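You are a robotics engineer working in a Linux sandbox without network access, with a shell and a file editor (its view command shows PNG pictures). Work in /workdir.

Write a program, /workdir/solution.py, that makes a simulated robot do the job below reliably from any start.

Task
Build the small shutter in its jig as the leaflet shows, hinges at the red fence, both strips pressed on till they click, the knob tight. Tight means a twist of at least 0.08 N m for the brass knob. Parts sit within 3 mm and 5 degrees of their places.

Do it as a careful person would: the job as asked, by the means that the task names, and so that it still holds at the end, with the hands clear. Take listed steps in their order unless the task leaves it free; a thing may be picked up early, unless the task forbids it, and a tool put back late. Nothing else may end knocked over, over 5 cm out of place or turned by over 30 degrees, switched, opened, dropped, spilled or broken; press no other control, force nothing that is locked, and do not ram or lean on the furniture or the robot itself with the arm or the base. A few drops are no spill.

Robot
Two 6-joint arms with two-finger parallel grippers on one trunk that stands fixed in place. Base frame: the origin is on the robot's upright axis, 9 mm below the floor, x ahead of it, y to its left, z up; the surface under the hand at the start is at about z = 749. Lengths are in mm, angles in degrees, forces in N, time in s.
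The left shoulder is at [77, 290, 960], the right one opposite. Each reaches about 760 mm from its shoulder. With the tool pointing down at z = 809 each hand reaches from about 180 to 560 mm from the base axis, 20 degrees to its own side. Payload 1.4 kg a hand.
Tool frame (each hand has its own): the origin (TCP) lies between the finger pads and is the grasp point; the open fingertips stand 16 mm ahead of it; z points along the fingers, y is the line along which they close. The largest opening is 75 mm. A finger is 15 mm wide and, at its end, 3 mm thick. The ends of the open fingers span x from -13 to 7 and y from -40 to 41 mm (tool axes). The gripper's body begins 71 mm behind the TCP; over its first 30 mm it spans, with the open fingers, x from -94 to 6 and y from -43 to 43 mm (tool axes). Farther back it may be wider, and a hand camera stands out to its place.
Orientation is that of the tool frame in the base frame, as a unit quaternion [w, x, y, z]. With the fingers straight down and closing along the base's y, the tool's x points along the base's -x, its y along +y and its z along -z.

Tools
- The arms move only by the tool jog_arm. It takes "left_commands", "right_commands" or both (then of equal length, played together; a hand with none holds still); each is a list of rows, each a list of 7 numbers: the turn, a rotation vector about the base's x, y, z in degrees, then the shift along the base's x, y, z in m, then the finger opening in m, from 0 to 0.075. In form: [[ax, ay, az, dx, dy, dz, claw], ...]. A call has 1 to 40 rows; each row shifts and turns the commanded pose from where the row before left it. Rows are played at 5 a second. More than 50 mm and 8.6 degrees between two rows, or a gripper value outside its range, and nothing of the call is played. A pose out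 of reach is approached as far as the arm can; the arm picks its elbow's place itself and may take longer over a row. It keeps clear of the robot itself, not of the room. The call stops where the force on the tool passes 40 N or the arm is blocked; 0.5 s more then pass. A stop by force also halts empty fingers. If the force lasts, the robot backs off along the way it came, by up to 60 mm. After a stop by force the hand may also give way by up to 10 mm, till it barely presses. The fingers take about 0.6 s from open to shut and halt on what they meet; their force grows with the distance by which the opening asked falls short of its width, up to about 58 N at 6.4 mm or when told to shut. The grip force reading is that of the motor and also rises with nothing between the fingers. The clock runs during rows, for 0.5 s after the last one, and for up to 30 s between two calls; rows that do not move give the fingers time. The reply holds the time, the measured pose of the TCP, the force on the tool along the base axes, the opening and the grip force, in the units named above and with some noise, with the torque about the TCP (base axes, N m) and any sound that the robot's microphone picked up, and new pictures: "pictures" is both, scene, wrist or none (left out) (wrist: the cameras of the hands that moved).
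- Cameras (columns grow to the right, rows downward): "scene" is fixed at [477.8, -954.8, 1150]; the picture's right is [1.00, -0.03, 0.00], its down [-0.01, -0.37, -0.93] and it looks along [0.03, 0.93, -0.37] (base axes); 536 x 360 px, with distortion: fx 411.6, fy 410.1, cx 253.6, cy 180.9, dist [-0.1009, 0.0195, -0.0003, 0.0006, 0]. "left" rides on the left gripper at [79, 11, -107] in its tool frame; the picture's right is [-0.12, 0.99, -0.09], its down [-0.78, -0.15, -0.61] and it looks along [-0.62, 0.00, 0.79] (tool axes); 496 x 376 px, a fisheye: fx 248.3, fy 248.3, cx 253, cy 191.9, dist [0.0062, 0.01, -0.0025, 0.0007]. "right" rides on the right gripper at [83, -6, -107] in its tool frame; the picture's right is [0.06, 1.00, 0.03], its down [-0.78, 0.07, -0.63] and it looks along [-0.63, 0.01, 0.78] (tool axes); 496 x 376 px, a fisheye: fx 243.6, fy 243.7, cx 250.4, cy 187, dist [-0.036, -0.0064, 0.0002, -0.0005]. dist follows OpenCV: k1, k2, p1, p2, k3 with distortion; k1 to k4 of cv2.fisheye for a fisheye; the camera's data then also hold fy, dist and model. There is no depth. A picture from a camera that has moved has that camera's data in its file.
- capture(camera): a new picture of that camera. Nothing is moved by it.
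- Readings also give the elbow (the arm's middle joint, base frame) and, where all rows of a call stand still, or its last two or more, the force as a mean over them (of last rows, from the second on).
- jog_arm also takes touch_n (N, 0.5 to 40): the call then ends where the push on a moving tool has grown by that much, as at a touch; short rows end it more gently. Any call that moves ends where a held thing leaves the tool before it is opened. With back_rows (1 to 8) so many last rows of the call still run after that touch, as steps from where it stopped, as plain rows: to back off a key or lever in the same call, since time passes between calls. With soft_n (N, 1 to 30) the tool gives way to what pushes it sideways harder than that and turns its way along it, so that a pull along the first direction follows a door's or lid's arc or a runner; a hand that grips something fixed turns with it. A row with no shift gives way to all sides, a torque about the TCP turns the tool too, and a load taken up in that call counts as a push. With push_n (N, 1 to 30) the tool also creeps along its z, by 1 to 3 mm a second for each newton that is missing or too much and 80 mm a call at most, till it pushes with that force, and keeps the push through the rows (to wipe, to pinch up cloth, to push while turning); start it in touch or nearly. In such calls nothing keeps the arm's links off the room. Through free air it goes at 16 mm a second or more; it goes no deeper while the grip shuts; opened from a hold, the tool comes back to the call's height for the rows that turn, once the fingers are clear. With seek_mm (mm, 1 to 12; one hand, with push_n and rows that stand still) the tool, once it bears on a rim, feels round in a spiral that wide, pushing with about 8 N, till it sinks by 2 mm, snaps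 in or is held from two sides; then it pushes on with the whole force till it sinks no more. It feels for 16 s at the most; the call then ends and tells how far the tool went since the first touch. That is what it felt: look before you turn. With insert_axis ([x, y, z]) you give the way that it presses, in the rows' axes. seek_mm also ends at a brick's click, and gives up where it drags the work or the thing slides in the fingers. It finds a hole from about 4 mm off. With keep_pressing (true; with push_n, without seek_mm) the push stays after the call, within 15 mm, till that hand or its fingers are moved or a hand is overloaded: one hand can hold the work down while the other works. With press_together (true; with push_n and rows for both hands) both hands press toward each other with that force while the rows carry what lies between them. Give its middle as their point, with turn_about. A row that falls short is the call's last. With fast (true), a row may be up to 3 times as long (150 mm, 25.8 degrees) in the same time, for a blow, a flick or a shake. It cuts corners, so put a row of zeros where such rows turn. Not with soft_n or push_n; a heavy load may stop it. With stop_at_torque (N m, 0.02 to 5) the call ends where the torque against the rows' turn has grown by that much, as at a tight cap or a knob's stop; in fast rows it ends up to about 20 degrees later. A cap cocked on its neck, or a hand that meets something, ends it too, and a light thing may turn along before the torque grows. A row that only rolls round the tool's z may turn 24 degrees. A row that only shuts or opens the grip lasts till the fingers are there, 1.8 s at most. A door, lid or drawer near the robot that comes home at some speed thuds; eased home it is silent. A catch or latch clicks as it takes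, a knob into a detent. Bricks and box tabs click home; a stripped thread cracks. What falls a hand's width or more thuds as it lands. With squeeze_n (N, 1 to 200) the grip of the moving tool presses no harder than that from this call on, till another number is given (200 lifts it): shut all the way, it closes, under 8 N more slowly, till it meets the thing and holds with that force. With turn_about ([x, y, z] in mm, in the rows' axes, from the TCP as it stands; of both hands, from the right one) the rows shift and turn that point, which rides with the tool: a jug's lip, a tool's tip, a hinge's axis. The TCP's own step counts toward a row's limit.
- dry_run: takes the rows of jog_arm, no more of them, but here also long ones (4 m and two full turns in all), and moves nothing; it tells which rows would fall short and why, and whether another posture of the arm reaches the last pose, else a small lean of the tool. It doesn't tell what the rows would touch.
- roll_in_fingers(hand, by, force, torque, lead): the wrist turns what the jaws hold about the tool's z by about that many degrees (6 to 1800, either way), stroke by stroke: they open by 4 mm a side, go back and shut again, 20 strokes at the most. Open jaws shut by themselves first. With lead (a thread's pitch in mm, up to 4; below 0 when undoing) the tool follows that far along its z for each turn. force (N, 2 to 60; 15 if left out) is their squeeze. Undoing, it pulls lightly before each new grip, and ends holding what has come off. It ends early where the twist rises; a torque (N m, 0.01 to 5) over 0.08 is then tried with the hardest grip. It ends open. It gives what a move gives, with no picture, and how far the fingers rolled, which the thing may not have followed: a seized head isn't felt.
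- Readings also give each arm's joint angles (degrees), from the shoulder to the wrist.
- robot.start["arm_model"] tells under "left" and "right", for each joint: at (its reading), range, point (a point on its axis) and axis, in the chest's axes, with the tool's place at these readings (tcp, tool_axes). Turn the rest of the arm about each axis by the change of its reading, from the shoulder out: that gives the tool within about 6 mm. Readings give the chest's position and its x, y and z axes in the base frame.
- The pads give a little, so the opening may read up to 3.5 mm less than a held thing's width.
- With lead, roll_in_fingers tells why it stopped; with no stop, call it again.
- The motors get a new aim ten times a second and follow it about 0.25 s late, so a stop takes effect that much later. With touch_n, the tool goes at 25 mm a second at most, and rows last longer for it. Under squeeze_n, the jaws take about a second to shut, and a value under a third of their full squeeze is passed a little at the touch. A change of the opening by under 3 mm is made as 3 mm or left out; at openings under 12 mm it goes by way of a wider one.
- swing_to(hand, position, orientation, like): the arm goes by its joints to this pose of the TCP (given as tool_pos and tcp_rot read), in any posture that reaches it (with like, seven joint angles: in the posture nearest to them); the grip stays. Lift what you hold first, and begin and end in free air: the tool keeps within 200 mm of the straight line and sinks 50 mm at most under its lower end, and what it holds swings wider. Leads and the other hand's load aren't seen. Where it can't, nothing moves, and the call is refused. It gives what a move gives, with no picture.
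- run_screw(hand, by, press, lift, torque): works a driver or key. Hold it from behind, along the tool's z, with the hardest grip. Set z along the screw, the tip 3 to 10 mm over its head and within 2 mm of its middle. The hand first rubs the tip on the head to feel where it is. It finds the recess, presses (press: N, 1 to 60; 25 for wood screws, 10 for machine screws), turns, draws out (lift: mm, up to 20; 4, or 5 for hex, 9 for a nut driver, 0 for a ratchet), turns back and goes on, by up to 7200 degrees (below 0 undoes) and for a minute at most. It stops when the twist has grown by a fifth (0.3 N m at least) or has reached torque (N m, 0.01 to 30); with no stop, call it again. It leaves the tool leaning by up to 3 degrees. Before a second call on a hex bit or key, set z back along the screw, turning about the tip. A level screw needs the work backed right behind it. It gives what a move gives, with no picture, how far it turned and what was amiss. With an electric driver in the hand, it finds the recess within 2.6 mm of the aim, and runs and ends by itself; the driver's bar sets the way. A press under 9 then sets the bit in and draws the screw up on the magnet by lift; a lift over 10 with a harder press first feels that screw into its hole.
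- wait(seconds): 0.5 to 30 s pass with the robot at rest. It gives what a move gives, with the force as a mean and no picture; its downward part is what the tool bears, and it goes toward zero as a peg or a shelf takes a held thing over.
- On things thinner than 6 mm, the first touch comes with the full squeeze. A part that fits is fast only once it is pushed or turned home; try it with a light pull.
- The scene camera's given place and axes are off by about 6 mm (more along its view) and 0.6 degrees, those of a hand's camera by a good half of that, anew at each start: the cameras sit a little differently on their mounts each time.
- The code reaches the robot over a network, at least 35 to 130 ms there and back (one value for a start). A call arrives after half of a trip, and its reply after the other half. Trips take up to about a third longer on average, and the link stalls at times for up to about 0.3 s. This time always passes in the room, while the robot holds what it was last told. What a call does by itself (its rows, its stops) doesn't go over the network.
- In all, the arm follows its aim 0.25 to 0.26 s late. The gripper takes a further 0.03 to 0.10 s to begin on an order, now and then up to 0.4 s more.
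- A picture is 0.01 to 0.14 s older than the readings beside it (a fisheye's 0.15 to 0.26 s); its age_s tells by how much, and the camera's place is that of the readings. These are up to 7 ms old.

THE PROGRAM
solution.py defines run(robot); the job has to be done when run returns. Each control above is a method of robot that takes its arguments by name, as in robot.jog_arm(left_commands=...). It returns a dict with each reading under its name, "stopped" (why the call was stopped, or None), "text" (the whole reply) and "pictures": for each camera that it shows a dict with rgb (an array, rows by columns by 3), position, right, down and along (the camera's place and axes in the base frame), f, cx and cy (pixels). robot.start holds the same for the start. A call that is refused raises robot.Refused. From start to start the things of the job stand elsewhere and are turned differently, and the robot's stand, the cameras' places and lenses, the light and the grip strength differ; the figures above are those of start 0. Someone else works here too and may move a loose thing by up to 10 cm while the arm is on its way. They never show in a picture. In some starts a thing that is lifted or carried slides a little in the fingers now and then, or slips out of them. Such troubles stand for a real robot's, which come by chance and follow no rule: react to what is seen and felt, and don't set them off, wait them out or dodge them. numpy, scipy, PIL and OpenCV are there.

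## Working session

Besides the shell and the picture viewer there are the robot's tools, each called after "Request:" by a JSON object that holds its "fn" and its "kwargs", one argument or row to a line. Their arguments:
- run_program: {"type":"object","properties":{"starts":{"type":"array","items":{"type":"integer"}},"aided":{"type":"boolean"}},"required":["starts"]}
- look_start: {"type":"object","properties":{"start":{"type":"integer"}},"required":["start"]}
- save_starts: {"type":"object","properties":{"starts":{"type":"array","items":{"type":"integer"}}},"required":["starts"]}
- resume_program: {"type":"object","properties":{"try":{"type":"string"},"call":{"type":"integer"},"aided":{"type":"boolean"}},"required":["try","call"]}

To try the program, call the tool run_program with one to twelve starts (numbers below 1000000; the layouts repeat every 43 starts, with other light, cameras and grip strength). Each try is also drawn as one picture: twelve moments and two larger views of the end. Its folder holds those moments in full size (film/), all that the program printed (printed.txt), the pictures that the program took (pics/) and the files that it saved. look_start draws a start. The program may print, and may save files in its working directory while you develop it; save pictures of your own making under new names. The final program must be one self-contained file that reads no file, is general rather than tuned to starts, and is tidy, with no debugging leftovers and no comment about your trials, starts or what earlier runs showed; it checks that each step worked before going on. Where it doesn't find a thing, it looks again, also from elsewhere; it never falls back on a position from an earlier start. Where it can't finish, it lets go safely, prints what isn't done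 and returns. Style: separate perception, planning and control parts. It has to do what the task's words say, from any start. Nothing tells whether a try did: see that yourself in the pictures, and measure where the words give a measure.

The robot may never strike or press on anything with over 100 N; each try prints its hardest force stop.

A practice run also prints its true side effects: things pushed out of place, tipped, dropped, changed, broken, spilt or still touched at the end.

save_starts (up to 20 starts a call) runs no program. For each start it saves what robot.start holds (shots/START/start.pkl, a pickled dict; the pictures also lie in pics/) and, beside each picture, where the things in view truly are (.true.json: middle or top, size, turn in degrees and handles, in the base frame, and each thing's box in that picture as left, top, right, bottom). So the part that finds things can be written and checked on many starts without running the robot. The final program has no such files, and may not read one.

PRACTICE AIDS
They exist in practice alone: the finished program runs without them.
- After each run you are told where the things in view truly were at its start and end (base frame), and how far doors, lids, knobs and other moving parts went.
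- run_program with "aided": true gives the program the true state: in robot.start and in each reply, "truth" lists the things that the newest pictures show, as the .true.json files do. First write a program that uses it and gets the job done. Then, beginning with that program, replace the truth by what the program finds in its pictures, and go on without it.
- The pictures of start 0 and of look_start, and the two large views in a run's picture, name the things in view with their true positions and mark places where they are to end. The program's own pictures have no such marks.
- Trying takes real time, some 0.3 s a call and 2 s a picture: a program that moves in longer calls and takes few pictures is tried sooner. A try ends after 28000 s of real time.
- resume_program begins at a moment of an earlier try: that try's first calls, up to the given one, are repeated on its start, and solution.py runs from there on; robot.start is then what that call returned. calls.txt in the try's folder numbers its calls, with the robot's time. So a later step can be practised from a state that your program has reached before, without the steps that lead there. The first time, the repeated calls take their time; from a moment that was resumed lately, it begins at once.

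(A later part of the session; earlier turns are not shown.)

View /workdir/view/o.png

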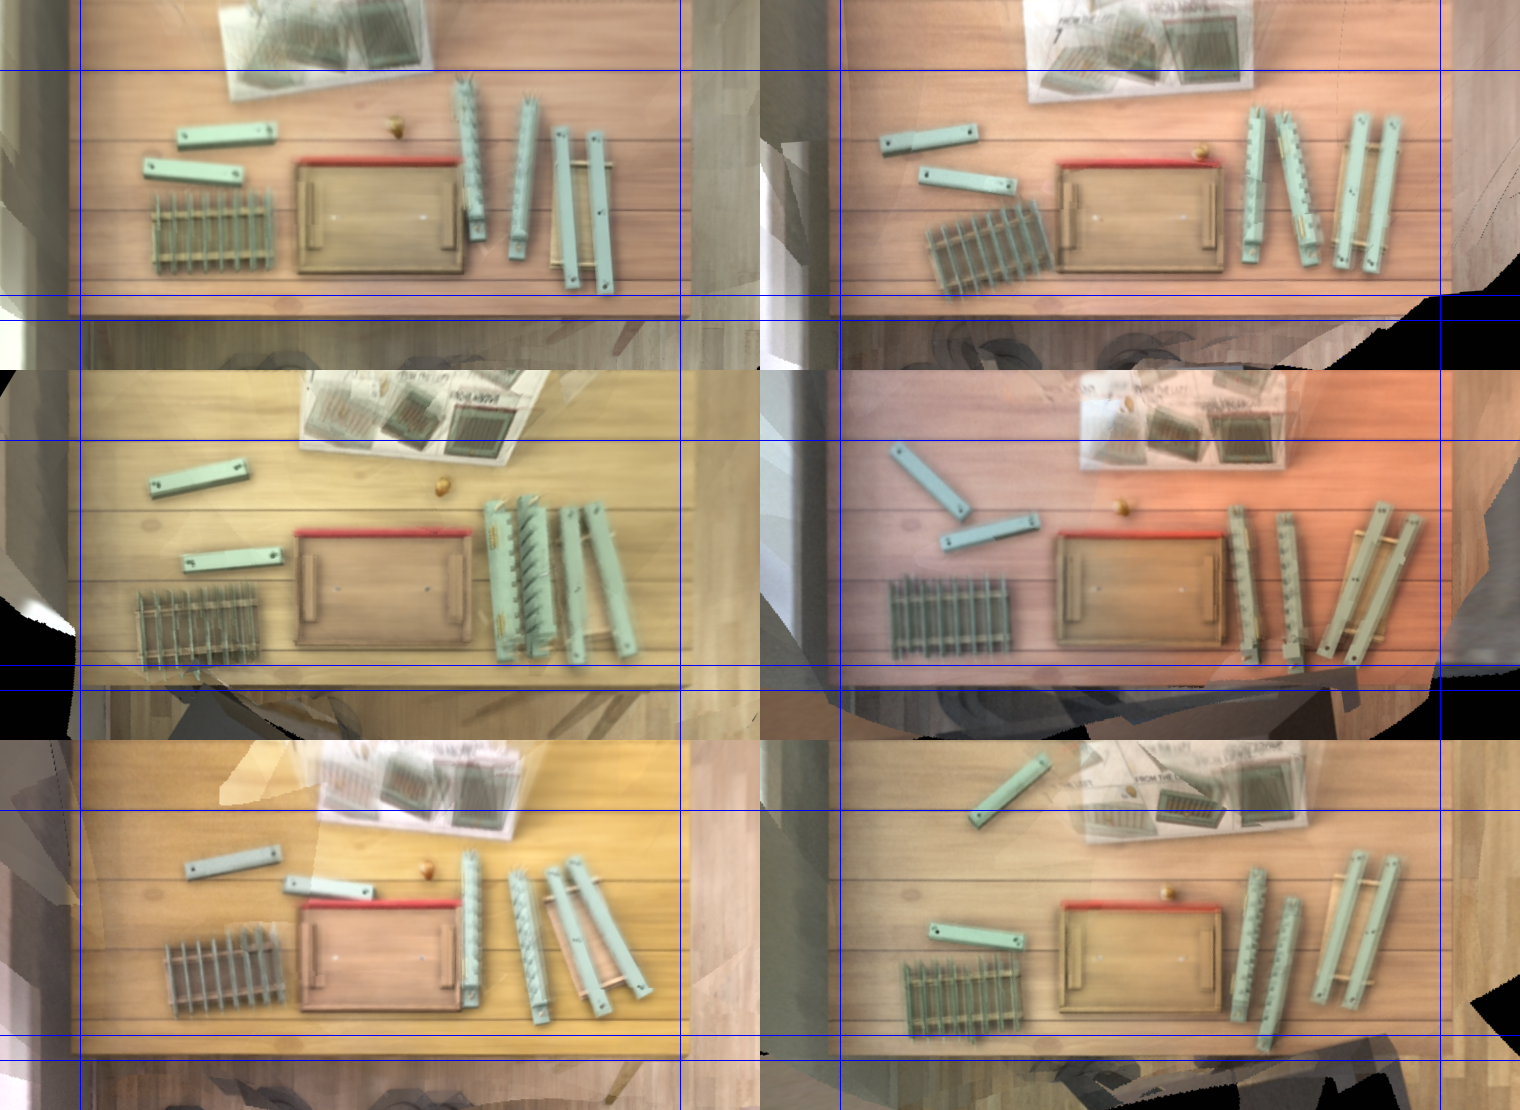

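```bash
cd /workdir && wc -l src/*.py && cat src/d_planning.py
```

```text
   373 src/a_geometry.py
   525 src/b_perception.py
   445 src/c_finder.py
   164 src/d_planning.py
   516 src/e_transfer.py
   168 src/f_control.py
   150 src/g_survey.py
   365 src/h_handling.py
   153 src/i_job.py
  2859 total


# ======================================================================================================================
# Planning: free ways, places to look from, grasps, and how a part gets to its seat
# ======================================================================================================================

SHELF = link_shape((-90, 170), (-420, 420), (790, 840))
TRUNK = [link_shape((-90, 100), (-100, 100), (300, 1040)),
         *[link_shape((-15, 135), (y - 80, y + 80), (840, 1040)) for y in (-300, 300)]]
# The window at the bench's left end, in the frame of the jig, which is screwed to the bench.
SILL, WINDOW = link_shape((-1100, -625), (-600, 900), (0, 135)), link_shape((-1100, -750), (-600, 900), (0, 900))
FINGERS_DOWN = turn('y', 180)


def posture(hand, inward, reach, height, tilt=0.0, lean=0.0, roll=0.0):
    """Joint angles that put the fingers, pointing about down, at polar coordinates around the arm's first axis."""
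    swing = inward * (-1 if hand == 'left' else 1)
    return backward(hand, shift(*SHOULDER[hand][:2]) @ turn('z', swing) @ shift(reach, 0, height)
                    @ turn('y', 180 - tilt) @ turn('x', lean) @ turn('z', roll))


def between(hand, start, goal, stride, angle):
    """Postures on the straight way in joint space, without the start, at most this far apart."""
    places = forward(hand, np.linspace(start, goal, 9))[:, :3, 3]
    count = max(8 * norm(np.diff(places, axis=0)).max() / stride, np.abs(goal - start).sum() / angle / 1.6, 1)
    return list(np.linspace(start, goal, int(np.ceil(count)) + 1)[1:])


class Body:
    """A shape at a pose, ready for distance tests."""

    def __init__(self, shape, pose, padding=0.0):
        self.shape, self.pose, self.back, self.padding = shape, pose, inv(pose), padding
        self.points = apply(pose, shape.points)
        self.low, self.high = self.points.min(0) - padding, self.points.max(0) + padding

    def room(self, other, enough):
        """The distance to another body, if that is less than enough."""
        if max((self.low - other.high).max(), (other.low - self.high).max()) > enough:
            return enough
        padding = self.padding + other.padding
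        for one, two in ((self, other), (other, self)):
            points, reach = apply(two.back, one.points), max(enough + padding, 0)
            points = points[((points > two.shape.low - reach) & (points < two.shape.high + reach)).all(1)]
            if len(points):
                enough = min(enough, two.shape.distance(points).min() - padding)
        return enough


def padded_arm(tool, joints, gap, extra=0.0):
    bodies = tool.arm_bodies(tool.frames_at(joints), gap)
    return [Body(*body, padding + extra) for body, padding in zip(bodies, (0, 0, 4, 10, 10))]


class Space:
    """What one arm, with the thing that it holds, has to keep clear of."""
    MARGIN = 16.0

    def __init__(self, scene, hand, without=(), alone=False):
        self.hand, self.tool, self.floor = hand, scene.tools[hand], scene.table.pose[2, 3]
        other = scene.tools[OTHER[hand]]
        things = [thing for thing in scene.known() if thing not in without]
        self.held = [thing for thing in things if thing.parent is self.tool]
        self.bodies = [Body(*thing.body(), 3 * (thing.kind == 'leaflet')) for thing in things if thing not in self.held]
        self.bodies += [Body(SHELF, shift())] + [Body(shape, shift(), -self.MARGIN) for shape in TRUNK]
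        if scene.jig.found:
            self.bodies += [Body(SILL, scene.jig.pose), Body(WINDOW, scene.jig.pose)]
        if not alone:
            self.bodies += padded_arm(other, other.joints, other.gap, 20)

    def room_for(self, bodies, enough, floor=True):
        if floor:
            enough = min(enough, *[body.low[2] - self.floor for body in bodies])
        for body, obstacle in itertools.product(bodies, self.bodies):
            enough = body.room(obstacle, enough)
        return enough

    def room(self, joints, gap=None, enough=MARGIN, floor=True):
        arm = padded_arm(self.tool, joints, self.tool.gap if gap is None else gap)
        held = [Body(*thing.body(arm[2].pose @ thing.local)) for thing in self.held]
        return self.room_for(arm + held, min(enough, body_room(arm[2].pose) + self.MARGIN), floor)

    def route(self, goal, gap=None):
        """Postures that lead freely from where the arm is to the goal, or None."""
        start = self.tool.joints
        ends = [(forward(self.hand, end)[:3, 3], self.room(end, gap) - 3) for end in (start, goal)]

        def free(one, two):
            for joints in between(self.hand, one, two, 22, 7):
                place = forward(self.hand, joints)[:3, 3]
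                needed = min(self.MARGIN, *[room + 0.2 * norm(place - end) for end, room in ends])
                if self.room(joints, gap, needed) < needed:
                    return False
            return True

        def withdrawn(joints, up, out=0):
            change = [out if self.hand == 'left' else -out, -up, 0, up, 0, 0]
            return np.clip(joints + change, JOINT_LOW + 3, JOINT_HIGH - 3)

        def tucked(joints):
            return np.r_[joints[0], 15, 82, 72, 0, joints[5]]

        middle = (start + goal) / 2
        for detour in ([], [withdrawn(middle, 6)], [withdrawn(middle, 14)], [withdrawn(start, 7), withdrawn(goal, 7)],
                       [withdrawn(start, 3, 15), withdrawn(goal, 3, 15)], [tucked(middle)], [tucked(start), tucked(goal)]):
            stops = [start, *detour, goal]
            if all(map(free, stops, stops[1:])):
                return stops[1:]
        random, trees = np.random.default_rng(0), ([[start]], [[goal]])
        for k in range(300):
            tree, other = trees[k % 2], trees[1 - k % 2]
            branch = tree[random.integers(len(tree))]
            stop = withdrawn(random.normal(0.8 * branch[-1] + 0.2 * tucked(branch[-1]), [14, 8, 8, 12, 12, 20]), 0)
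            if free(branch[-1], stop):
                tree.append(branch + [stop])
                nearest = min(other, key=lambda twig: norm(twig[-1] - stop))
                if free(stop, nearest[-1]):
                    return (tree[-1] + nearest[::-1])[::-1 if k % 2 else 1][1:]
        return None


class Lookout:
    """Chooses postures from which a hand's camera sees given points well."""

    def __init__(self, scene, hand):
        self.scene, self.hand = scene, hand
        drawn = np.random.default_rng(0).uniform([-60, 200, 800, -25, -25, -105], [85, 560, 1040, 35, 25, 105], (9000, 6))
        postures = posture(hand, *drawn.T)
        self.postures = postures[joint_room(postures) > 5]
        mount = scene.cameras[hand].local
        self.cameras = forward(hand, self.postures) @ mount
        field = scene.lenses[hand].clear_field(scene.tools[hand].hand_bodies(inv(mount), OPEN))
        self.field = ((cv2.distanceTransform(field, cv2.DIST_L2, 3) - 6) / 30).clip(0, 1)

    def worth(self, cameras, points):
        """How well each of the cameras sees each of the points: about 1 from 300 mm straight above."""
        rays = points - cameras[:, None, :3, 3]
        clear = resample(self.field, self.scene.lenses[self.hand].project(rays @ cameras[:, :3, :3]), cv2.INTER_NEAREST)
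        return clear * unit(rays)[..., 2] ** 2 * 300 / norm(rays).clip(170)

    def route(self, points, weights=1.0, unlike=(), others=()):
        """The way to the best free posture, or None.

        Its camera is away from the places in unlike, and it leaves room for the other arm's postures in others.
        While a thing's place isn't known, it stays high above the bench.
        """
        worth = self.worth(self.cameras, points) ** 0.5 * weights
        worth *= 1 - np.abs(self.postures - self.scene.tools[self.hand].joints).sum(1, keepdims=True) / 2000
        for place in unlike:
            worth *= (norm(self.cameras[:, None, :3, 3] - place) / 90).clip(0.5, 1)
        space, other = Space(self.scene, self.hand), self.scene.tools[OTHER[self.hand]]
        space.floor += 45 * (self.scene.known() != self.scene.things)
        for joints in others:
            space.bodies += padded_arm(other, joints, other.gap, 20)
        free = []
        for k in np.argsort(-worth.sum(1))[:min(1500, np.count_nonzero(worth.sum(1)))]:
            if len(free) < 25 and space.room(self.postures[k], OPEN, 35) >= 35:
                eye = self.cameras[k, :3, 3]
                for shape, pose in other.bodies():
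                    hidden, along = shape.cast(apply(inv(pose), eye), (points - eye) @ pose[:3, :3])[:2]
                    worth[k, hidden[along < 1]] = 0
                free.append(k)
        routes = (space.route(self.postures[k], OPEN) for k in sorted(free, key=lambda k: -worth[k].sum())[:4])
        return next(filter(None, routes), None)
```

```bash
cd /workdir && cat src/e_transfer.py
```

```text
def symmetries(kind):
    """The turns in its own frame after which a part serves as well. A strip only clicks with its upper face up."""
    if kind == 'knob':
        return turn('z', np.arange(0, 360, 15))
    turns = np.array([np.eye(4), turn('z', 180), turn('x', 180), turn('y', 180)])
    return turns[:1 if 'stile' in kind else 2 if 'strip' in kind else 4]


def rolled(half, lean):
    """How a bar of this half size moves in its own frame as it is rolled over a lower edge."""
    y, z = np.sign(lean) * (2.5 - half[1]), 2.5 - half[2]
    return shift(0, y, z) @ turn('x', lean) @ shift(0, -y, -z)


def upper_face(up):
    """The quarter turns about its length that bring a part's z nearest to a direction in its frame."""
    return turn('x', -90 * round(np.degrees(np.arctan2(up[1], up[2])) / 90))


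def level_frame(pose):
    """A frame at a pose whose z points up and whose x lies under the pose's own."""
    return shift(*pose[:3, 3]) @ turn('z', np.degrees(np.arctan2(pose[1, 0], pose[0, 0])))


def end_offsets(thing, wanted, pose=None):
    """How far the two lower ends of a part are from where they would be at the wanted pose, along that pose's axes."""
    ends = np.array([[-1, 0, -1], [1, 0, -1]]) * thing.half * [thing.kind != 'knob', 1, 1]
    return apply(inv(wanted) @ (thing.pose if pose is None else pose), ends) - ends


class Seat:
    """A part's place in the jig. The part goes in against its own z and is guided over the given depth.

    It may come in rolled about its length by one of the leans, and then falls level when it is let go.
    A slat's seat may have a relay: another slot of the same step, where one hand can leave the slat for the other.
    """
    HOVER = 7.0

    def __init__(self, scene, name, kind, pose, depth, leans=(0,)):
        self.scene, self.name, self.kind, self.depth, self.leans = scene, name, kind, depth, np.array(leans)
        self.nominal, self.thing, self.fast, self.relay = shift(z=JIG_FLOOR) @ pose, None, False, None

    @property
    def local(self):
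        return shift(*self.nominal[:3, 3] * (self.scene.scale - 1)) @ self.nominal

    @property
    def pose(self):
        return self.scene.jig.pose @ self.local

    @property
    def resting(self):
        """The part's pose in the jig; the knob stands higher till it is screwed down."""
        return self.local @ shift(z=KNOB_THREAD * (self.kind == 'knob' and not self.fast))

    @property
    def pegged(self):
        return self.kind.endswith(('rail', 'strip', 'knob'))

    @property
    def done(self):
        return bool(self.thing) and (self.fast or not self.kind.endswith(('strip', 'knob')))

    def holds(self, thing, pose):
        """Whether a part at this pose sits in the seat. A slat has play in its slots, and a strip may not be down yet."""
        allowed = (3, 3.5, 5) if self.kind == 'slat' else (2.5, 2.5, 4.2 if 'strip' in self.kind else 2.5)
        return (np.abs(end_offsets(thing, self.scene.jig.pose @ self.resting, pose)) < allowed).all()

    def way_in(self, lean):
        """The part's poses against the seat, from where it is lined up to where it is let go."""
        leaning = rolled(SHAPES[self.kind].half, lean)
        if self.kind != 'slat':
            return [shift(z=self.depth + self.HOVER) @ leaning, inv(self.local) @ self.resting @ leaning]
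        last = 13 + abs(lean) / 4
        one_end_first = (3.5, 42, -5), (3.5, 29, -5), (-4.5, 28, -5), (-4.5, last + 1, -2), (0, last, 0)
        return [turn('x', SLOT_LEAN - SLAT_LEAN) @ shift(x, 0, z) @ leaning @ turn('y', pitch)
                for x, z, pitch in one_end_first]


def leaflet_steps(scene):
    """The seats of each step of the leaflet: stiles, rails, right-hand slats, left-hand slats, strips, knob."""
    across, slat_height, sides = turn('z', 90), 16.1, np.linspace(-1, 1, 7)
    slat_xs = SLOT_MOUTHS[::-1] - (STILE_TOP - slat_height) * np.tan(np.radians(SLOT_LEAN))
    slots = [Seat(scene, 'slat %d from the right' % (k + 1), 'slat', shift(x, 0, slat_height) @ turn('y', SLAT_LEAN) @ across,
                  28, range(-28, 5, 4)) for k, x in enumerate(slat_xs)]
    for *firsts, last in (slots[:4], slots[4:]):
        for seat in firsts:
            seat.relay = copy.copy(last)
    return [
        [Seat(scene, kind, kind, shift(0, y, STILE_TOP / 2), JIG_RIM - JIG_FLOOR, 9 * sides)
         for kind, y in (('hinged stile', STILE_Y), ('studded stile', -STILE_Y))],
        [Seat(scene, side + ' cross rail', 'cross rail', shift(x, 0, LAP_TOP + 7.55) @ across, DOWEL_TOP - LAP_TOP)
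         for side, x in (('right', DOWEL_X), ('left', -DOWEL_X))],
        *[[seat] for seat in slots],
        [Seat(scene, kind, kind, shift(0, y, STILE_TOP + 3.5), top - STILE_TOP, 7.5 * sides)
         for kind, y, top in (('two-hole strip', STILE_Y, DOWEL_TOP), ('three-hole strip', -STILE_Y, STUD_TOP))],
        [Seat(scene, 'knob', 'knob', shift(0, -STILE_Y, STILE_TOP + 20), STUD_TOP - STILE_TOP - 7)],
    ]


class Grasps:
    """The ways to hold a thing: tool poses in its frame, the direction of each back from the thing, and their cost."""
    TILTS = (-30, -20, -10, 0, 10, 20, 30, 38, 44)

    def __init__(self, thing):
        (self.of_knob if thing.kind == 'knob' else self.of_bar)(thing.half)
        self.cost = (self.tilt.clip(-55, 55) / 25) ** 2 + (self.along / (0.25 if 'stile' in thing.kind else 0.6)) ** 2
        self.cost[np.abs(self.along) * thing.half[0] > 120], self.adopted = np.inf, -1

    def of_bar(self, half):
        face, heading, self.tilt, self.along = (values.ravel() for values in np.meshgrid(
            (0, 90, 180, 270), (0, 180), self.TILTS, (0, .15, -.15, .3, -.3, .5, -.5, .74, -.74, .85, -.85)))
        on_side = face % 180 > 0
        self.width, height = 2 * np.where(on_side, half[2], half[1]), 2 * np.where(on_side, half[1], half[2])
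        self.depth = np.interp(height, (5, 7, 15, 28, 30), (4.3, 6.5, 11.5, 15, 16.5))
        tip = height / 2 - self.depth + 5.7 * np.abs(np.sin(np.radians(self.tilt)))
        self.pose = (turn('x', face) @ shift(self.along * half[0], 0, tip) @ turn('z', heading)
                     @ turn('y', 180 - self.tilt) @ shift(z=-FINGERTIP))
        self.way = turn('x', face)[:, :3, 2]

    def of_knob(self, half):
        """The knob is held across its head. One that has fallen over is also taken from its side, or by its ends."""
        for_fallen = np.outer((-1, 1), (26, 36, 46, 49, 62, 76, 90, 92, 106)).ravel()
        heading, self.tilt, self.along, self.width, self.depth = (values.ravel() for values in np.meshgrid(
            np.arange(0, 360, 7.5), (*self.TILTS, 47, 50, 51, 52, *for_fallen), 0, 2 * half[0], 14.5))
        fallen, by_ends = np.isin(self.tilt, for_fallen), np.abs(self.tilt) == 90
        past = np.where(fallen, 4, np.interp(self.tilt, (50, 52), (7, 2)))
        self.pose = (shift(z=(half[2] - 5 - fallen) * ~by_ends) @ turn('z', heading) @ turn('y', 180 - self.tilt)
                     @ turn('z', 90 * by_ends) @ shift(z=past - FINGERTIP))
        self.way = np.where(fallen[:, None], -self.pose[:, :3, 2], [0, 0, 1])

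    def adopt(self, grasp):
        """Replaces the grasp that is most like the given one by it, and tells its number."""
        self.adopted = (norm((self.pose - grasp).swapaxes(1, 2)) @ [30, 90, 30, 1]).argmin()
        self.pose[self.adopted], self.cost[self.adopted] = grasp, 0
        return self.adopted


class Hold:
    """One hand's grasp of a thing at one pose, with the opening at which the fingers come and go."""

    def __init__(self, hand, pose, grasps, number, rise, which=0):
        self.hand, self.pose, self.rise, self.which = hand, pose, rise, which
        self.grasp, self.way = grasps.pose[number], grasps.way[number]
        self.width, self.depth, self.opening = grasps.width[number], grasps.depth[number], grasps.width[number] + 22

    def tool(self, pose, back=0.0):
        """The tool's pose, this far back from the grasp, if the thing has the given pose."""
        return pose @ shift(*self.way * back) @ self.grasp


def posture_cost(tool, poses):
    """Grows as the joints near their limits and the elbow comes straight."""
    joints = tool.roughly_for(poses)
    room, straight = np.fmin(joint_room(joints), body_room(poses) / 3), (58 - joints[..., 2]).clip(0)
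    cost = 7 / room.clip(3.5, 25) + (straight / 13) ** 2 + 3 * (straight - 24).clip(0)
    return np.where((room > 3.5) & (straight < 30), cost, np.inf)


def cheapest(costs):
    """The index of the least of the costs, or None if all are endless."""
    index = np.unravel_index(np.argmin(costs), np.shape(costs))
    return index if np.isfinite(np.asarray(costs)[index]) else None


class Station:
    """What it costs one hand to hold a thing at some poses by each grasp. Room is tested only when asked for."""

    def __init__(self, scene, hand, thing, grasps, poses, rise, costs, approaches=()):
        self.hand, self.thing, self.grasps, self.poses, self.rise, self.holds = hand, thing, grasps, poses, rise, {}
        self.space = Space(scene, hand, [thing], alone=True)
        ways = np.einsum('pij,nj->pni', poses[:, :3, :3], grasps.way)
        self.cost = np.where(ways[..., 2] > 0.65, costs, np.inf)
        which, number = np.nonzero(np.isfinite(self.cost))
        low, give = poses[which] @ grasps.pose[number], 1 + 5 * (number == grasps.adopted)
        passed = [low, shift(*ways[which, number].T * rise) @ low] + [on[which] @ grasps.pose[number] for on in approaches]
        palm = (low[:, 2, :3] @ np.vstack(self.space.tool.palm.corners).T).min(1, initial=0)
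        tips = FINGERTIP * low[:, 2, 2] - 5.7 * np.abs(low[:, 2, 0]) - (grasps.width[number] / 2 + 4) * np.abs(low[:, 2, 1])
        self.cost[which, number] += np.where(low[:, 2, 3] + np.minimum(palm - 8, tips + give) > self.space.floor,
                                             np.max([posture_cost(self.space.tool, tools) for tools in passed], 0), np.inf)

    def tested(self, number, which=None):
        """The hold if its room was tested before; else it is tested now, which may raise its cost."""
        which = self.cost[:, number].argmin() if which is None else which
        if (which, number) in self.holds:
            return self.holds[which, number]
        hold = self.holds[which, number] = Hold(self.hand, self.poses[which], self.grasps, number, self.rise, which)
        tool, costs = self.space.tool, {}
        joints = tool.joints_for(hold.tool(hold.pose))
        for play in (11, 7, 4):
            room = self.space.room(joints, hold.width + 2 * play, 5, floor=False)
            costs[play] = 2 / play + 2 / room if room > 1 else np.inf
            if room >= 5:
                break
        play = min(costs, key=costs.get)
        hold.opening = hold.width + 2 * play
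        if self.thing.kind == 'knob' and room > -5:
            costs[play] = min(costs[play], 15 - room)
        part, palm = Body(*self.thing.body(hold.pose)), Body(tool.palm, hold.tool(hold.pose))
        fingers = [Body(*finger) for x in (-3, 3) if self.thing.kind != 'knob'
                   for finger in tool.hand_bodies(hold.tool(hold.pose @ shift(x)), hold.width + 4)[:2]]
        clear = (palm.room(part, 6) >= 6 and all(finger.room(part, 1) > 0 for finger in fingers)
                 and min(joint_room(joints), joint_room(tool.joints_for(hold.tool(hold.pose, self.rise)))) > 0)
        self.cost[which, number] += costs[play] - 0.58 if clear else np.inf
        return None


class Transfer:
    """Plans the next move that takes a thing toward its seat.

    A move has a hold to take the thing with and one to put it with. If it doesn't end in the seat, it ends on a
    stopover, from where another grasp goes on. A move may pass the thing from hand to hand on its way.
    After misses, chance has a part in the choice, so that the same move isn't tried over and over.
    """
    RISE, DETOUR_COST, FAR_COST, OVERTURN_COST, TOPPLING_COST = 32.0, 4.0, 40.0, 60.0, 100.0
    TAKING_LEAN = {'stile': 15, 'rail': 12, 'strip': 5, 'slat': 0, 'knob': 0}

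    def __init__(self, scene, thing, seat, misses=0):
        self.scene, self.thing, self.seat, self.grasps = scene, thing, seat, Grasps(thing)
        self.misses, self.whim = misses, min(misses, 4) / 2
        self.grasps.cost += scene.random.uniform(0, self.whim, len(self.grasps.cost))
        self.takes = self.in_hand() if thing.held else self.at_rest(thing.pose)
        self.up = self.grasps.way[self.grasps.adopted] if thing.held else thing.pose[2, :3]
        alike, grasps = symmetries(thing.kind), self.grasps
        ways = [seat.way_in(lean) for lean in seat.leans]
        costs = 2 * (seat.leans / np.abs(seat.leans).max(initial=1)).repeat(len(alike))[:, None] ** 2
        costs += np.tile(alike[:, 2, 2:3] < 0, (len(ways), 1)) * self.OVERTURN_COST
        costs = costs + grasps.cost + (grasps.along / (0.25 if thing.kind == 'three-hole strip' else 0.4)) ** 2
        costs[:, (grasps.tilt != 0) & (thing.kind == 'knob')] = np.inf
        *approaches, poses = [np.vstack([seat.pose @ step @ alike for step in steps]) for steps in zip(*ways)]
        self.puts = self.stations(poses, 22, [costs] * 2, approaches)

    def stations(self, poses, rise, costs, approaches=()):
        whims = self.scene.random.uniform(0, self.whim, (len(poses), 1))
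        return [Station(self.scene, hand, self.thing, self.grasps, poses, rise, cost + whims, approaches)
                for hand, cost in zip(HANDS, costs)]

    def at_rest(self, pose):
        """A lying part can be taken by fingers that lean a little; it rolls up to them as they shut."""
        thing, face = self.thing, upper_face(pose[2])
        most = self.TAKING_LEAN[thing.kind.split()[-1]]
        shares = np.linspace(-1, 1, 7) if most else np.zeros(1)
        poses = pose @ face @ rolled(np.abs(thing.half @ face[:3, :3]), most * shares) @ inv(face)
        return self.stations(poses, self.RISE, [self.grasps.cost + 3 * shares[:, None] ** 2] * 2)

    def in_hand(self):
        thing = self.thing
        number, stations = self.grasps.adopt(inv(thing.local)), self.stations(thing.pose[None], 0, [np.inf] * 2)
        station = stations[HANDS.index(thing.parent.hand)]
        station.cost[0, number], station.holds[0, number] = 0, Hold(station.hand, thing.pose, self.grasps, number, 0)
        return stations

    def best(self, regrasp=False):
        moves = [None if regrasp else self.direct()]
        detours = [(self.hand_to_hand, self.FAR_COST), (self.by_turning_over, self.FAR_COST)]
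        if self.thing.kind == 'slat':
            detours = [(self.by_relay, self.DETOUR_COST + 6)] * (not regrasp) + detours + [(self.by_stopover, self.TOPPLING_COST)]
        else:
            detours = [(self.by_stopover, self.DETOUR_COST + 3)] + detours
        for detour, too_dear in detours:
            if all(move.cost > too_dear for move in filter(None, moves)):
                moves.append(detour())
        return min(filter(None, moves), key=lambda move: move.cost, default=None)
< truncated lines 266-268 >
...self.seat, cost=cost, take=take, put=put, passing=passing, seated=seated)

    def direct(self, takes=None):
        takes = takes or self.takes
        while True:
            costs = np.array([take.cost.min(0) + put.cost.min(0) for take, put in zip(takes, self.puts)])
            if not cheapest(costs):
                return None
            side, number = cheapest(costs)
            take, put = takes[side].tested(number), self.puts[side].tested(number)
            if take and put:
                return self.move(costs.min(), take, put)

    def by_relay(self):
        if not self.seat.relay:
            return None
        first = Transfer(self.scene, self.thing, self.seat.relay, self.misses).direct()
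        second = self.direct(self.at_rest(self.seat.relay.pose))
        if first and second:
            first.cost += second.cost + self.DETOUR_COST
        return second and first

    def stopovers(self, flat):
        """Poses in which the thing, turned by flat, would lie free on the bench among the kit, or on top of the jig."""
        scene, thing = self.scene, self.thing
        others = [other.body() for other in scene.known() if other is not thing]
        back, cell = inv(scene.jig.pose), 4.0

        def cells(points):
            return np.int32(points[..., :2] / cell + 250).clip(0, 499)

        free = np.zeros((500, 500), np.uint8)
        cv2.fillConvexPoly(free, cv2.convexHull(cells(scene.bench)), 1)
        for shape, pose in others + [(SHELF, shift())]:
            cv2.fillConvexPoly(free, cv2.convexHull(cells(apply(back @ pose, shape.points))), 0)
        x, y, heading = (values.ravel() for values in np.meshgrid(
            np.arange(-500, 501, 20), np.arange(-160, 300, 20), np.arange(0, 360, 15)))
        spots = shift(x, y, -apply(thing.body(flat)[1], thing.shape.points)[:, 2].min()) @ turn('z', heading)
        spine = (spots @ shift(np.linspace(-1, 1, 13) * (thing.half[0] - 10))[:, None])[..., :3, 3]
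        room = cv2.distanceTransform(free, cv2.DIST_L2, 5).T[tuple(cells(spine).T)].min(1) * cell
        poses = spots[room > 30] @ flat
        if thing.half[0] > 130:
            across = (np.abs(x) <= 80) & (y == 0) & (np.abs(heading % 180 - 90) <= 30)
            lengthwise = (x == 0) & (np.abs(y) <= 40) & (heading % 180 == 0)
            on_rim = shift(z=JIG_RIM * scene.scale) @ spots[across | lengthwise] @ flat
            space = Space(scene, HANDS[0], [thing, scene.jig], alone=True)
            clear = [space.room_for([Body(*thing.body(scene.jig.pose @ pose))], 12) >= 12 for pose in on_rim]
            poses = np.vstack([poses, on_rim[clear]])
        return scene.jig.pose @ np.random.default_rng(0).permutation(poses)[:600 if thing.kind == 'knob' else 1500]

    def by_stopover(self):
        """A fallen knob that can't be stood up from where it lies is first laid where it can."""
        if self.thing.kind != 'knob':
            return self.by_way_of(self.stopovers(inv(upper_face(self.up))), self.puts)
        standing = self.stopovers(shift())
        return self.by_way_of(standing, self.puts) or self.by_way_of(
            self.stopovers(turn('x', KNOB_FALLEN)), self.stations(standing[:100], self.RISE, [self.grasps.cost] * 2))

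    def by_way_of(self, poses, puts, further=2):
        """The move to one of the poses from which the thing can go on to the puts, if need be by further stopovers.

        Where there is no such chain, the thing is at least brought nearer to its seat.
        """
        if not len(poses):
            return None
        downs = self.stations(poses, self.RISE, [np.where(take.cost.min(0) < np.inf, 0, np.inf) for take in self.takes])
        ups = self.stations(poses, self.RISE + 12, [np.where(put.cost.min(0) < np.inf, 0, np.inf) for put in puts])
        unlike = (poses[:, None] - self.seat.pose @ symmetries(self.thing.kind)).swapaxes(2, 3)
        far = np.inf if further else 4 * self.FAR_COST + (norm(unlike) ** 2 @ [5, 0, 0, 1e-4]).min(1)
        while True:
            first = np.hstack([take.cost.min(0) + down.cost for take, down in zip(self.takes, downs)])
            second = np.hstack([2 * up.cost + put.cost.min(0) for up, put in zip(ups, puts)])
            costs = first.min(1) + np.minimum(second.min(1), far)
            if not cheapest(costs):
                break
            which = costs.argmin()
            side, number = divmod(first[which].argmin(), len(self.grasps.cost))
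            holds = [self.takes[side].tested(number), downs[side].tested(number, which)]
            if cheapest(second[which]):
                side, number = divmod(second[which].argmin(), len(self.grasps.cost))
                holds += [ups[side].tested(number, which), puts[side].tested(number)]
            if all(holds):
                toppling = self.TOPPLING_COST * (self.thing.kind == 'slat')
                return self.move(costs.min() + self.DETOUR_COST + toppling, *holds[:2], seated=False)
        if not (further and cheapest(first)):
            return None
        onward = second.min(1).argsort()[:200]
        costs = self.FAR_COST + second.min(1)[onward, None] + self.grasps.cost
        return self.by_way_of(poses, self.stations(poses[onward], self.RISE, [costs] * 2), further - 1)

    def by_turning_over(self):
        """A part that is the wrong way up goes to the other hand, in a grasp that could lay it down the right way up."""
        if self.up[2] > 0.5 or self.thing.kind == 'knob':
            return None
        costs = [self.grasps.cost + self.FAR_COST / 2] * 2
        return self.hand_to_hand(self.stations(self.stopovers(shift())[:100], self.RISE, costs))

    def hand_to_hand(self, puts=None):
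        grasps, meeting, puts = self.grasps, Meeting(self.scene, self.thing, self.grasps), puts or self.puts
        apart = np.abs(grasps.along[:, None] - grasps.along) * self.thing.half[0]
        palms = np.vstack([tool.palm.points for tool in self.scene.tools.values()])
        spans = grasps.pose[:, 0] @ np.insert(palms, 3, 1, 1).T
        beside = spans.min(1)[:, None] - spans.max(1) > 24
        fitting = np.where((apart > 48) & (beside | beside.T | (grasps.way @ grasps.way.T < 0.5)), self.DETOUR_COST, np.inf)
        pairs = np.array([fitting, fitting])
        for _ in range(600):
            costs = pairs + [take.cost.min(0)[:, None] + put.cost.min(0) for take, put in zip(self.takes, puts[::-1])]
            if not cheapest(costs):
                break
            side, first, second = cheapest(costs)
            take, put = self.takes[side].tested(first), puts[1 - side].tested(second)
            if take and put:
                passing = meeting.holds((take.hand, first), (put.hand, second))
                if passing:
                    return self.move(costs.min(), take, put, passing)
                pairs[side, first, second] = np.inf
        return None


class Meeting:
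    """Finds poses in the air at which both hands can hold a thing."""
    APPROACH = 45.0

    def __init__(self, scene, thing, grasps):
        self.scene, self.grasps, self.costs, random = scene, grasps, {}, np.random.default_rng(0)
        self.poses = scene.table.pose @ shift(*random.uniform((260, -130, 110), (470, 130, 260), (20000, 3)).T)
        self.poses[:, :3, :3] = Rotation.from_quat(random.normal(size=(len(self.poses), 4))).as_matrix()
        self.spaces = {hand: Space(scene, hand, [thing], alone=True) for hand in HANDS}
        self.thing = thing

    def cost(self, hand, number):
        if (hand, number) not in self.costs:
            grasps = [shift(*self.grasps.way[number] * back) @ self.grasps.pose[number] for back in (0, self.APPROACH)]
            self.costs[hand, number] = sum(posture_cost(self.scene.tools[hand], self.poses @ grasp) for grasp in grasps)
        return self.costs[hand, number]

    def holds(self, *sides):
        """Holds for two sides, each a hand and the number of its grasp, or None."""
        tools, grasps = [self.scene.tools[hand] for hand, _ in sides], self.grasps
        hands = [[Body(*body) for body in tool.hand_bodies(grasps.pose[number], grasps.width[number] + 22)]
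                 for tool, (_, number) in zip(tools, sides)]
        if any(one.room(two, 32) < 32 for one, two in itertools.product(*hands)):
            return None
        costs = sum(self.cost(*side) for side in sides) + self.poses[:, 2, 3] / 300
        for pose in self.poses[np.argsort(costs)[:min(20, np.isfinite(costs).sum())]]:
            holds = [Hold(hand, pose, self.grasps, number, self.APPROACH) for hand, number in sides]
            arms = [padded_arm(tool, tool.joints_for(hold.tool(pose)), hold.opening) for tool, hold in zip(tools, holds)]
            if (all(one.room(two, 32) >= 32 for one, two in itertools.product(*arms))
                    and all(self.spaces[hold.hand].room_for(arm + [Body(*self.thing.body(pose))], 30) >= 30
                            for hold, arm in zip(holds, arms))):
                return holds
        return None


def plan_lift(thing, rise):
    """The moves that lift a part. One that reaches under the robot's shelf is tipped a little and drawn out first."""
    points = apply(thing.body()[1], thing.shape.points)
    under = points[(np.abs(points[:, :2]) < SHELF.high[:2] + 8).all(1)]
    if not len(under):
        return [shift(*rise)]
    frame = level_frame(thing.pose) @ turn('z', 180 * (thing.pose[0, 0] < 0)) @ shift(-thing.half[0])
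    first = np.clip(SHELF.low[2] - under[:, 2].max() - 10, 0, rise[2])
    tipped = shift(z=first) @ frame @ turn('y', -6) @ inv(frame)
    out = shift(*frame[:3, 0] * (SHELF.high[0] + 16 - under[:, 0].min()) / max(frame[0, 0], 0.5)) @ tipped
    trace('!drawn out', thing.kind, first, norm((out - tipped)[:3, 3]))
    return [tipped, out, shift(z=rise[2] - first) @ out]


def plan_drag(scene, thing, hand, count=50000):
    """For a part beyond grasping: the hand's pose against the part with the fingertips hooked behind it, and a pull.

    The part swerves as it is pulled off its middle, and more so if it has to pivot about something in its way.
    If it can't be pulled, it is pushed toward the other hand.
    """
    level = level_frame(thing.pose)
    space, part, away = Space(scene, hand, [thing], alone=True), Body(*thing.body()), level[:3, 3] - SHOULDER[hand]
    side, along, heading, tilt, roll, course, pivoting = scene.random.uniform(
        (0, -0.7, -30, 30, -100, -35, -1.3), (4, 0.7, 30, 68, 100, 35, 1.3), (count, 7)).T
    length = np.geomspace(18, 140, count)
    sides = level @ turn('z', 90 * np.floor(side))
    halves = thing.half @ np.abs(inv(thing.pose) @ sides)[:, :3, :3]
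    along *= halves[:, 0] > 30
    tips = (sides @ shift(*(halves * np.c_[along, np.ones((count, 2))] + [0, 13, -8]).T))[:, :3, 3]
    tips[:, 2] = tips[:, 2].clip(space.floor + 3)
    tools = (shift(*tips.T) @ turn('z', np.degrees(np.arctan2(away[1], away[0])) + heading) @ turn('y', 180 - tilt)
             @ turn('z', roll) @ shift(-5 * np.cos(np.radians(roll)), 0, -FINGERTIP))
    pulls, levers = -length[:, None] * (sides @ turn('z', course))[:, :3, 1], tips - level[:3, 3]
    swerve = np.degrees(np.cross(levers, pulls)[:, 2] / (thing.half[0] ** 2 / 2 + norm(levers) ** 2)) * (1 + pivoting.clip(0))
    pushing = (tools[:, :3, 2] * sides[:, :3, 1]).sum(1) < -0.15

    def dragged(k, share=1.0):
        return shift(*(tips[k] + share * pulls[k]).T) @ turn('z', share * swerve[k]) @ shift(*-tips[k].T) @ thing.pose

    def remoteness(poses):
        """A part that points at the shoulder can be grasped farther out."""
        out = (poses[..., :3, 3] - np.where(pushing[:, None], SHOULDER[OTHER[hand]], SHOULDER[hand])) * [1, 1, 0]
        return norm(out) - 100 * np.abs((unit(out) * poses[..., :3, 0]).sum(-1))

    def free(k, margin):
        *fingers, palm = [Body(*body) for body in space.tool.hand_bodies(tools[k], 0)]
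        return (palm.low[2] > space.floor + 14 and palm.room(part, 8) >= 8
                and all(finger.low[2] > space.floor and finger.room(part, 0) > -5 for finger in fingers)
                and all(space.room_for([Body(*thing.body(shift(z=1) @ dragged(k, share)))], 8, floor=False)
                        >= margin * share - 1
                        and space.room(space.tool.joints_for(shift(*share * pulls[k]) @ tools[k]), 0, 6, floor=False) >= 6
                        for share in np.linspace(1, 0, 7)))

    left = remoteness(dragged(slice(None)))
    costs = sum(posture_cost(space.tool, shift(*pulls.T * share) @ shift(z=rise) @ tools)
                for share in (0, 1) for rise in (-8, 30))
    costs += left.clip(430) / 12 + tilt / 40 + (course / 30) ** 2 + (swerve / 25) ** 2 + 8 * pivoting.clip(0) ** 0.3
    costs += pushing * (100 + (course / 6) ** 2 - length / 15)
    costs[(np.abs(course - swerve) > 40) | (left > remoteness(thing.pose) - 10)] = np.inf
    for margin, k in itertools.product((9, 1), np.argsort(costs)[:np.isfinite(costs).sum()]):
        if (margin == 1 or not pushing[k]) and free(k, margin):
            trace('drag', hand, side[k], along[k], heading[k], tilt[k], roll[k], course[k], length[k], swerve[k])
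            return SimpleNamespace(thing=thing, hand=hand, touch=inv(thing.pose) @ tools[k], pull=pulls[k], cost=costs[k],
                                   outcome=inv(thing.pose) @ dragged(k))
    return None


def plan_press(scene, seat, opening):
    """A hand and its pose against a strip's seat that puts the fingertips on the middle, astride the stud."""
    heading, tilt = (values.ravel() for values in np.meshgrid(np.arange(0, 360, 10), np.arange(-20, 45, 5)))
    touches = shift(z=seat.thing.half[2]) @ turn('z', heading) @ turn('y', 180 - tilt) @ shift(z=-FINGERTIP)
    spaces = [Space(scene, hand, alone=True) for hand in HANDS]
    costs = np.array([sum(posture_cost(space.tool, seat.pose @ shift(z=rise) @ touches) for rise in (-20, 30))
                      + (tilt / 25) ** 2 for space in spaces])
    while cheapest(costs):
        side, number = cheapest(costs)
        space = spaces[side]
        if space.room(space.tool.joints_for(seat.pose @ shift(z=20) @ touches[number]), opening) > 8:
            return space.hand, touches[number]
        costs[side, number] = np.inf
    return None


def plan_stroke(scene, seat, opening):
    """The hand that can turn the knob farthest clockwise in one go, and its poses against the seat on the way."""
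    grasps = Grasps(seat.thing)
    around = shift(z=KNOB_THREAD / 2) @ turn('z', np.arange(0, -720, -7.5)) @ grasps.pose[grasps.tilt == 0][0]
    strokes = []
    for hand in HANDS:
        space, stroke = Space(scene, hand, [seat.thing], alone=True), []
        for grasp, cost in zip(around, posture_cost(space.tool, seat.pose @ around)):
            free = cost < np.inf and space.room(space.tool.joints_for(seat.pose @ grasp), opening, 5) >= 5
            stroke = stroke + [grasp] if free else []
            strokes.append((hand, stroke))
    return max(strokes, key=lambda option: len(option[1]))
```

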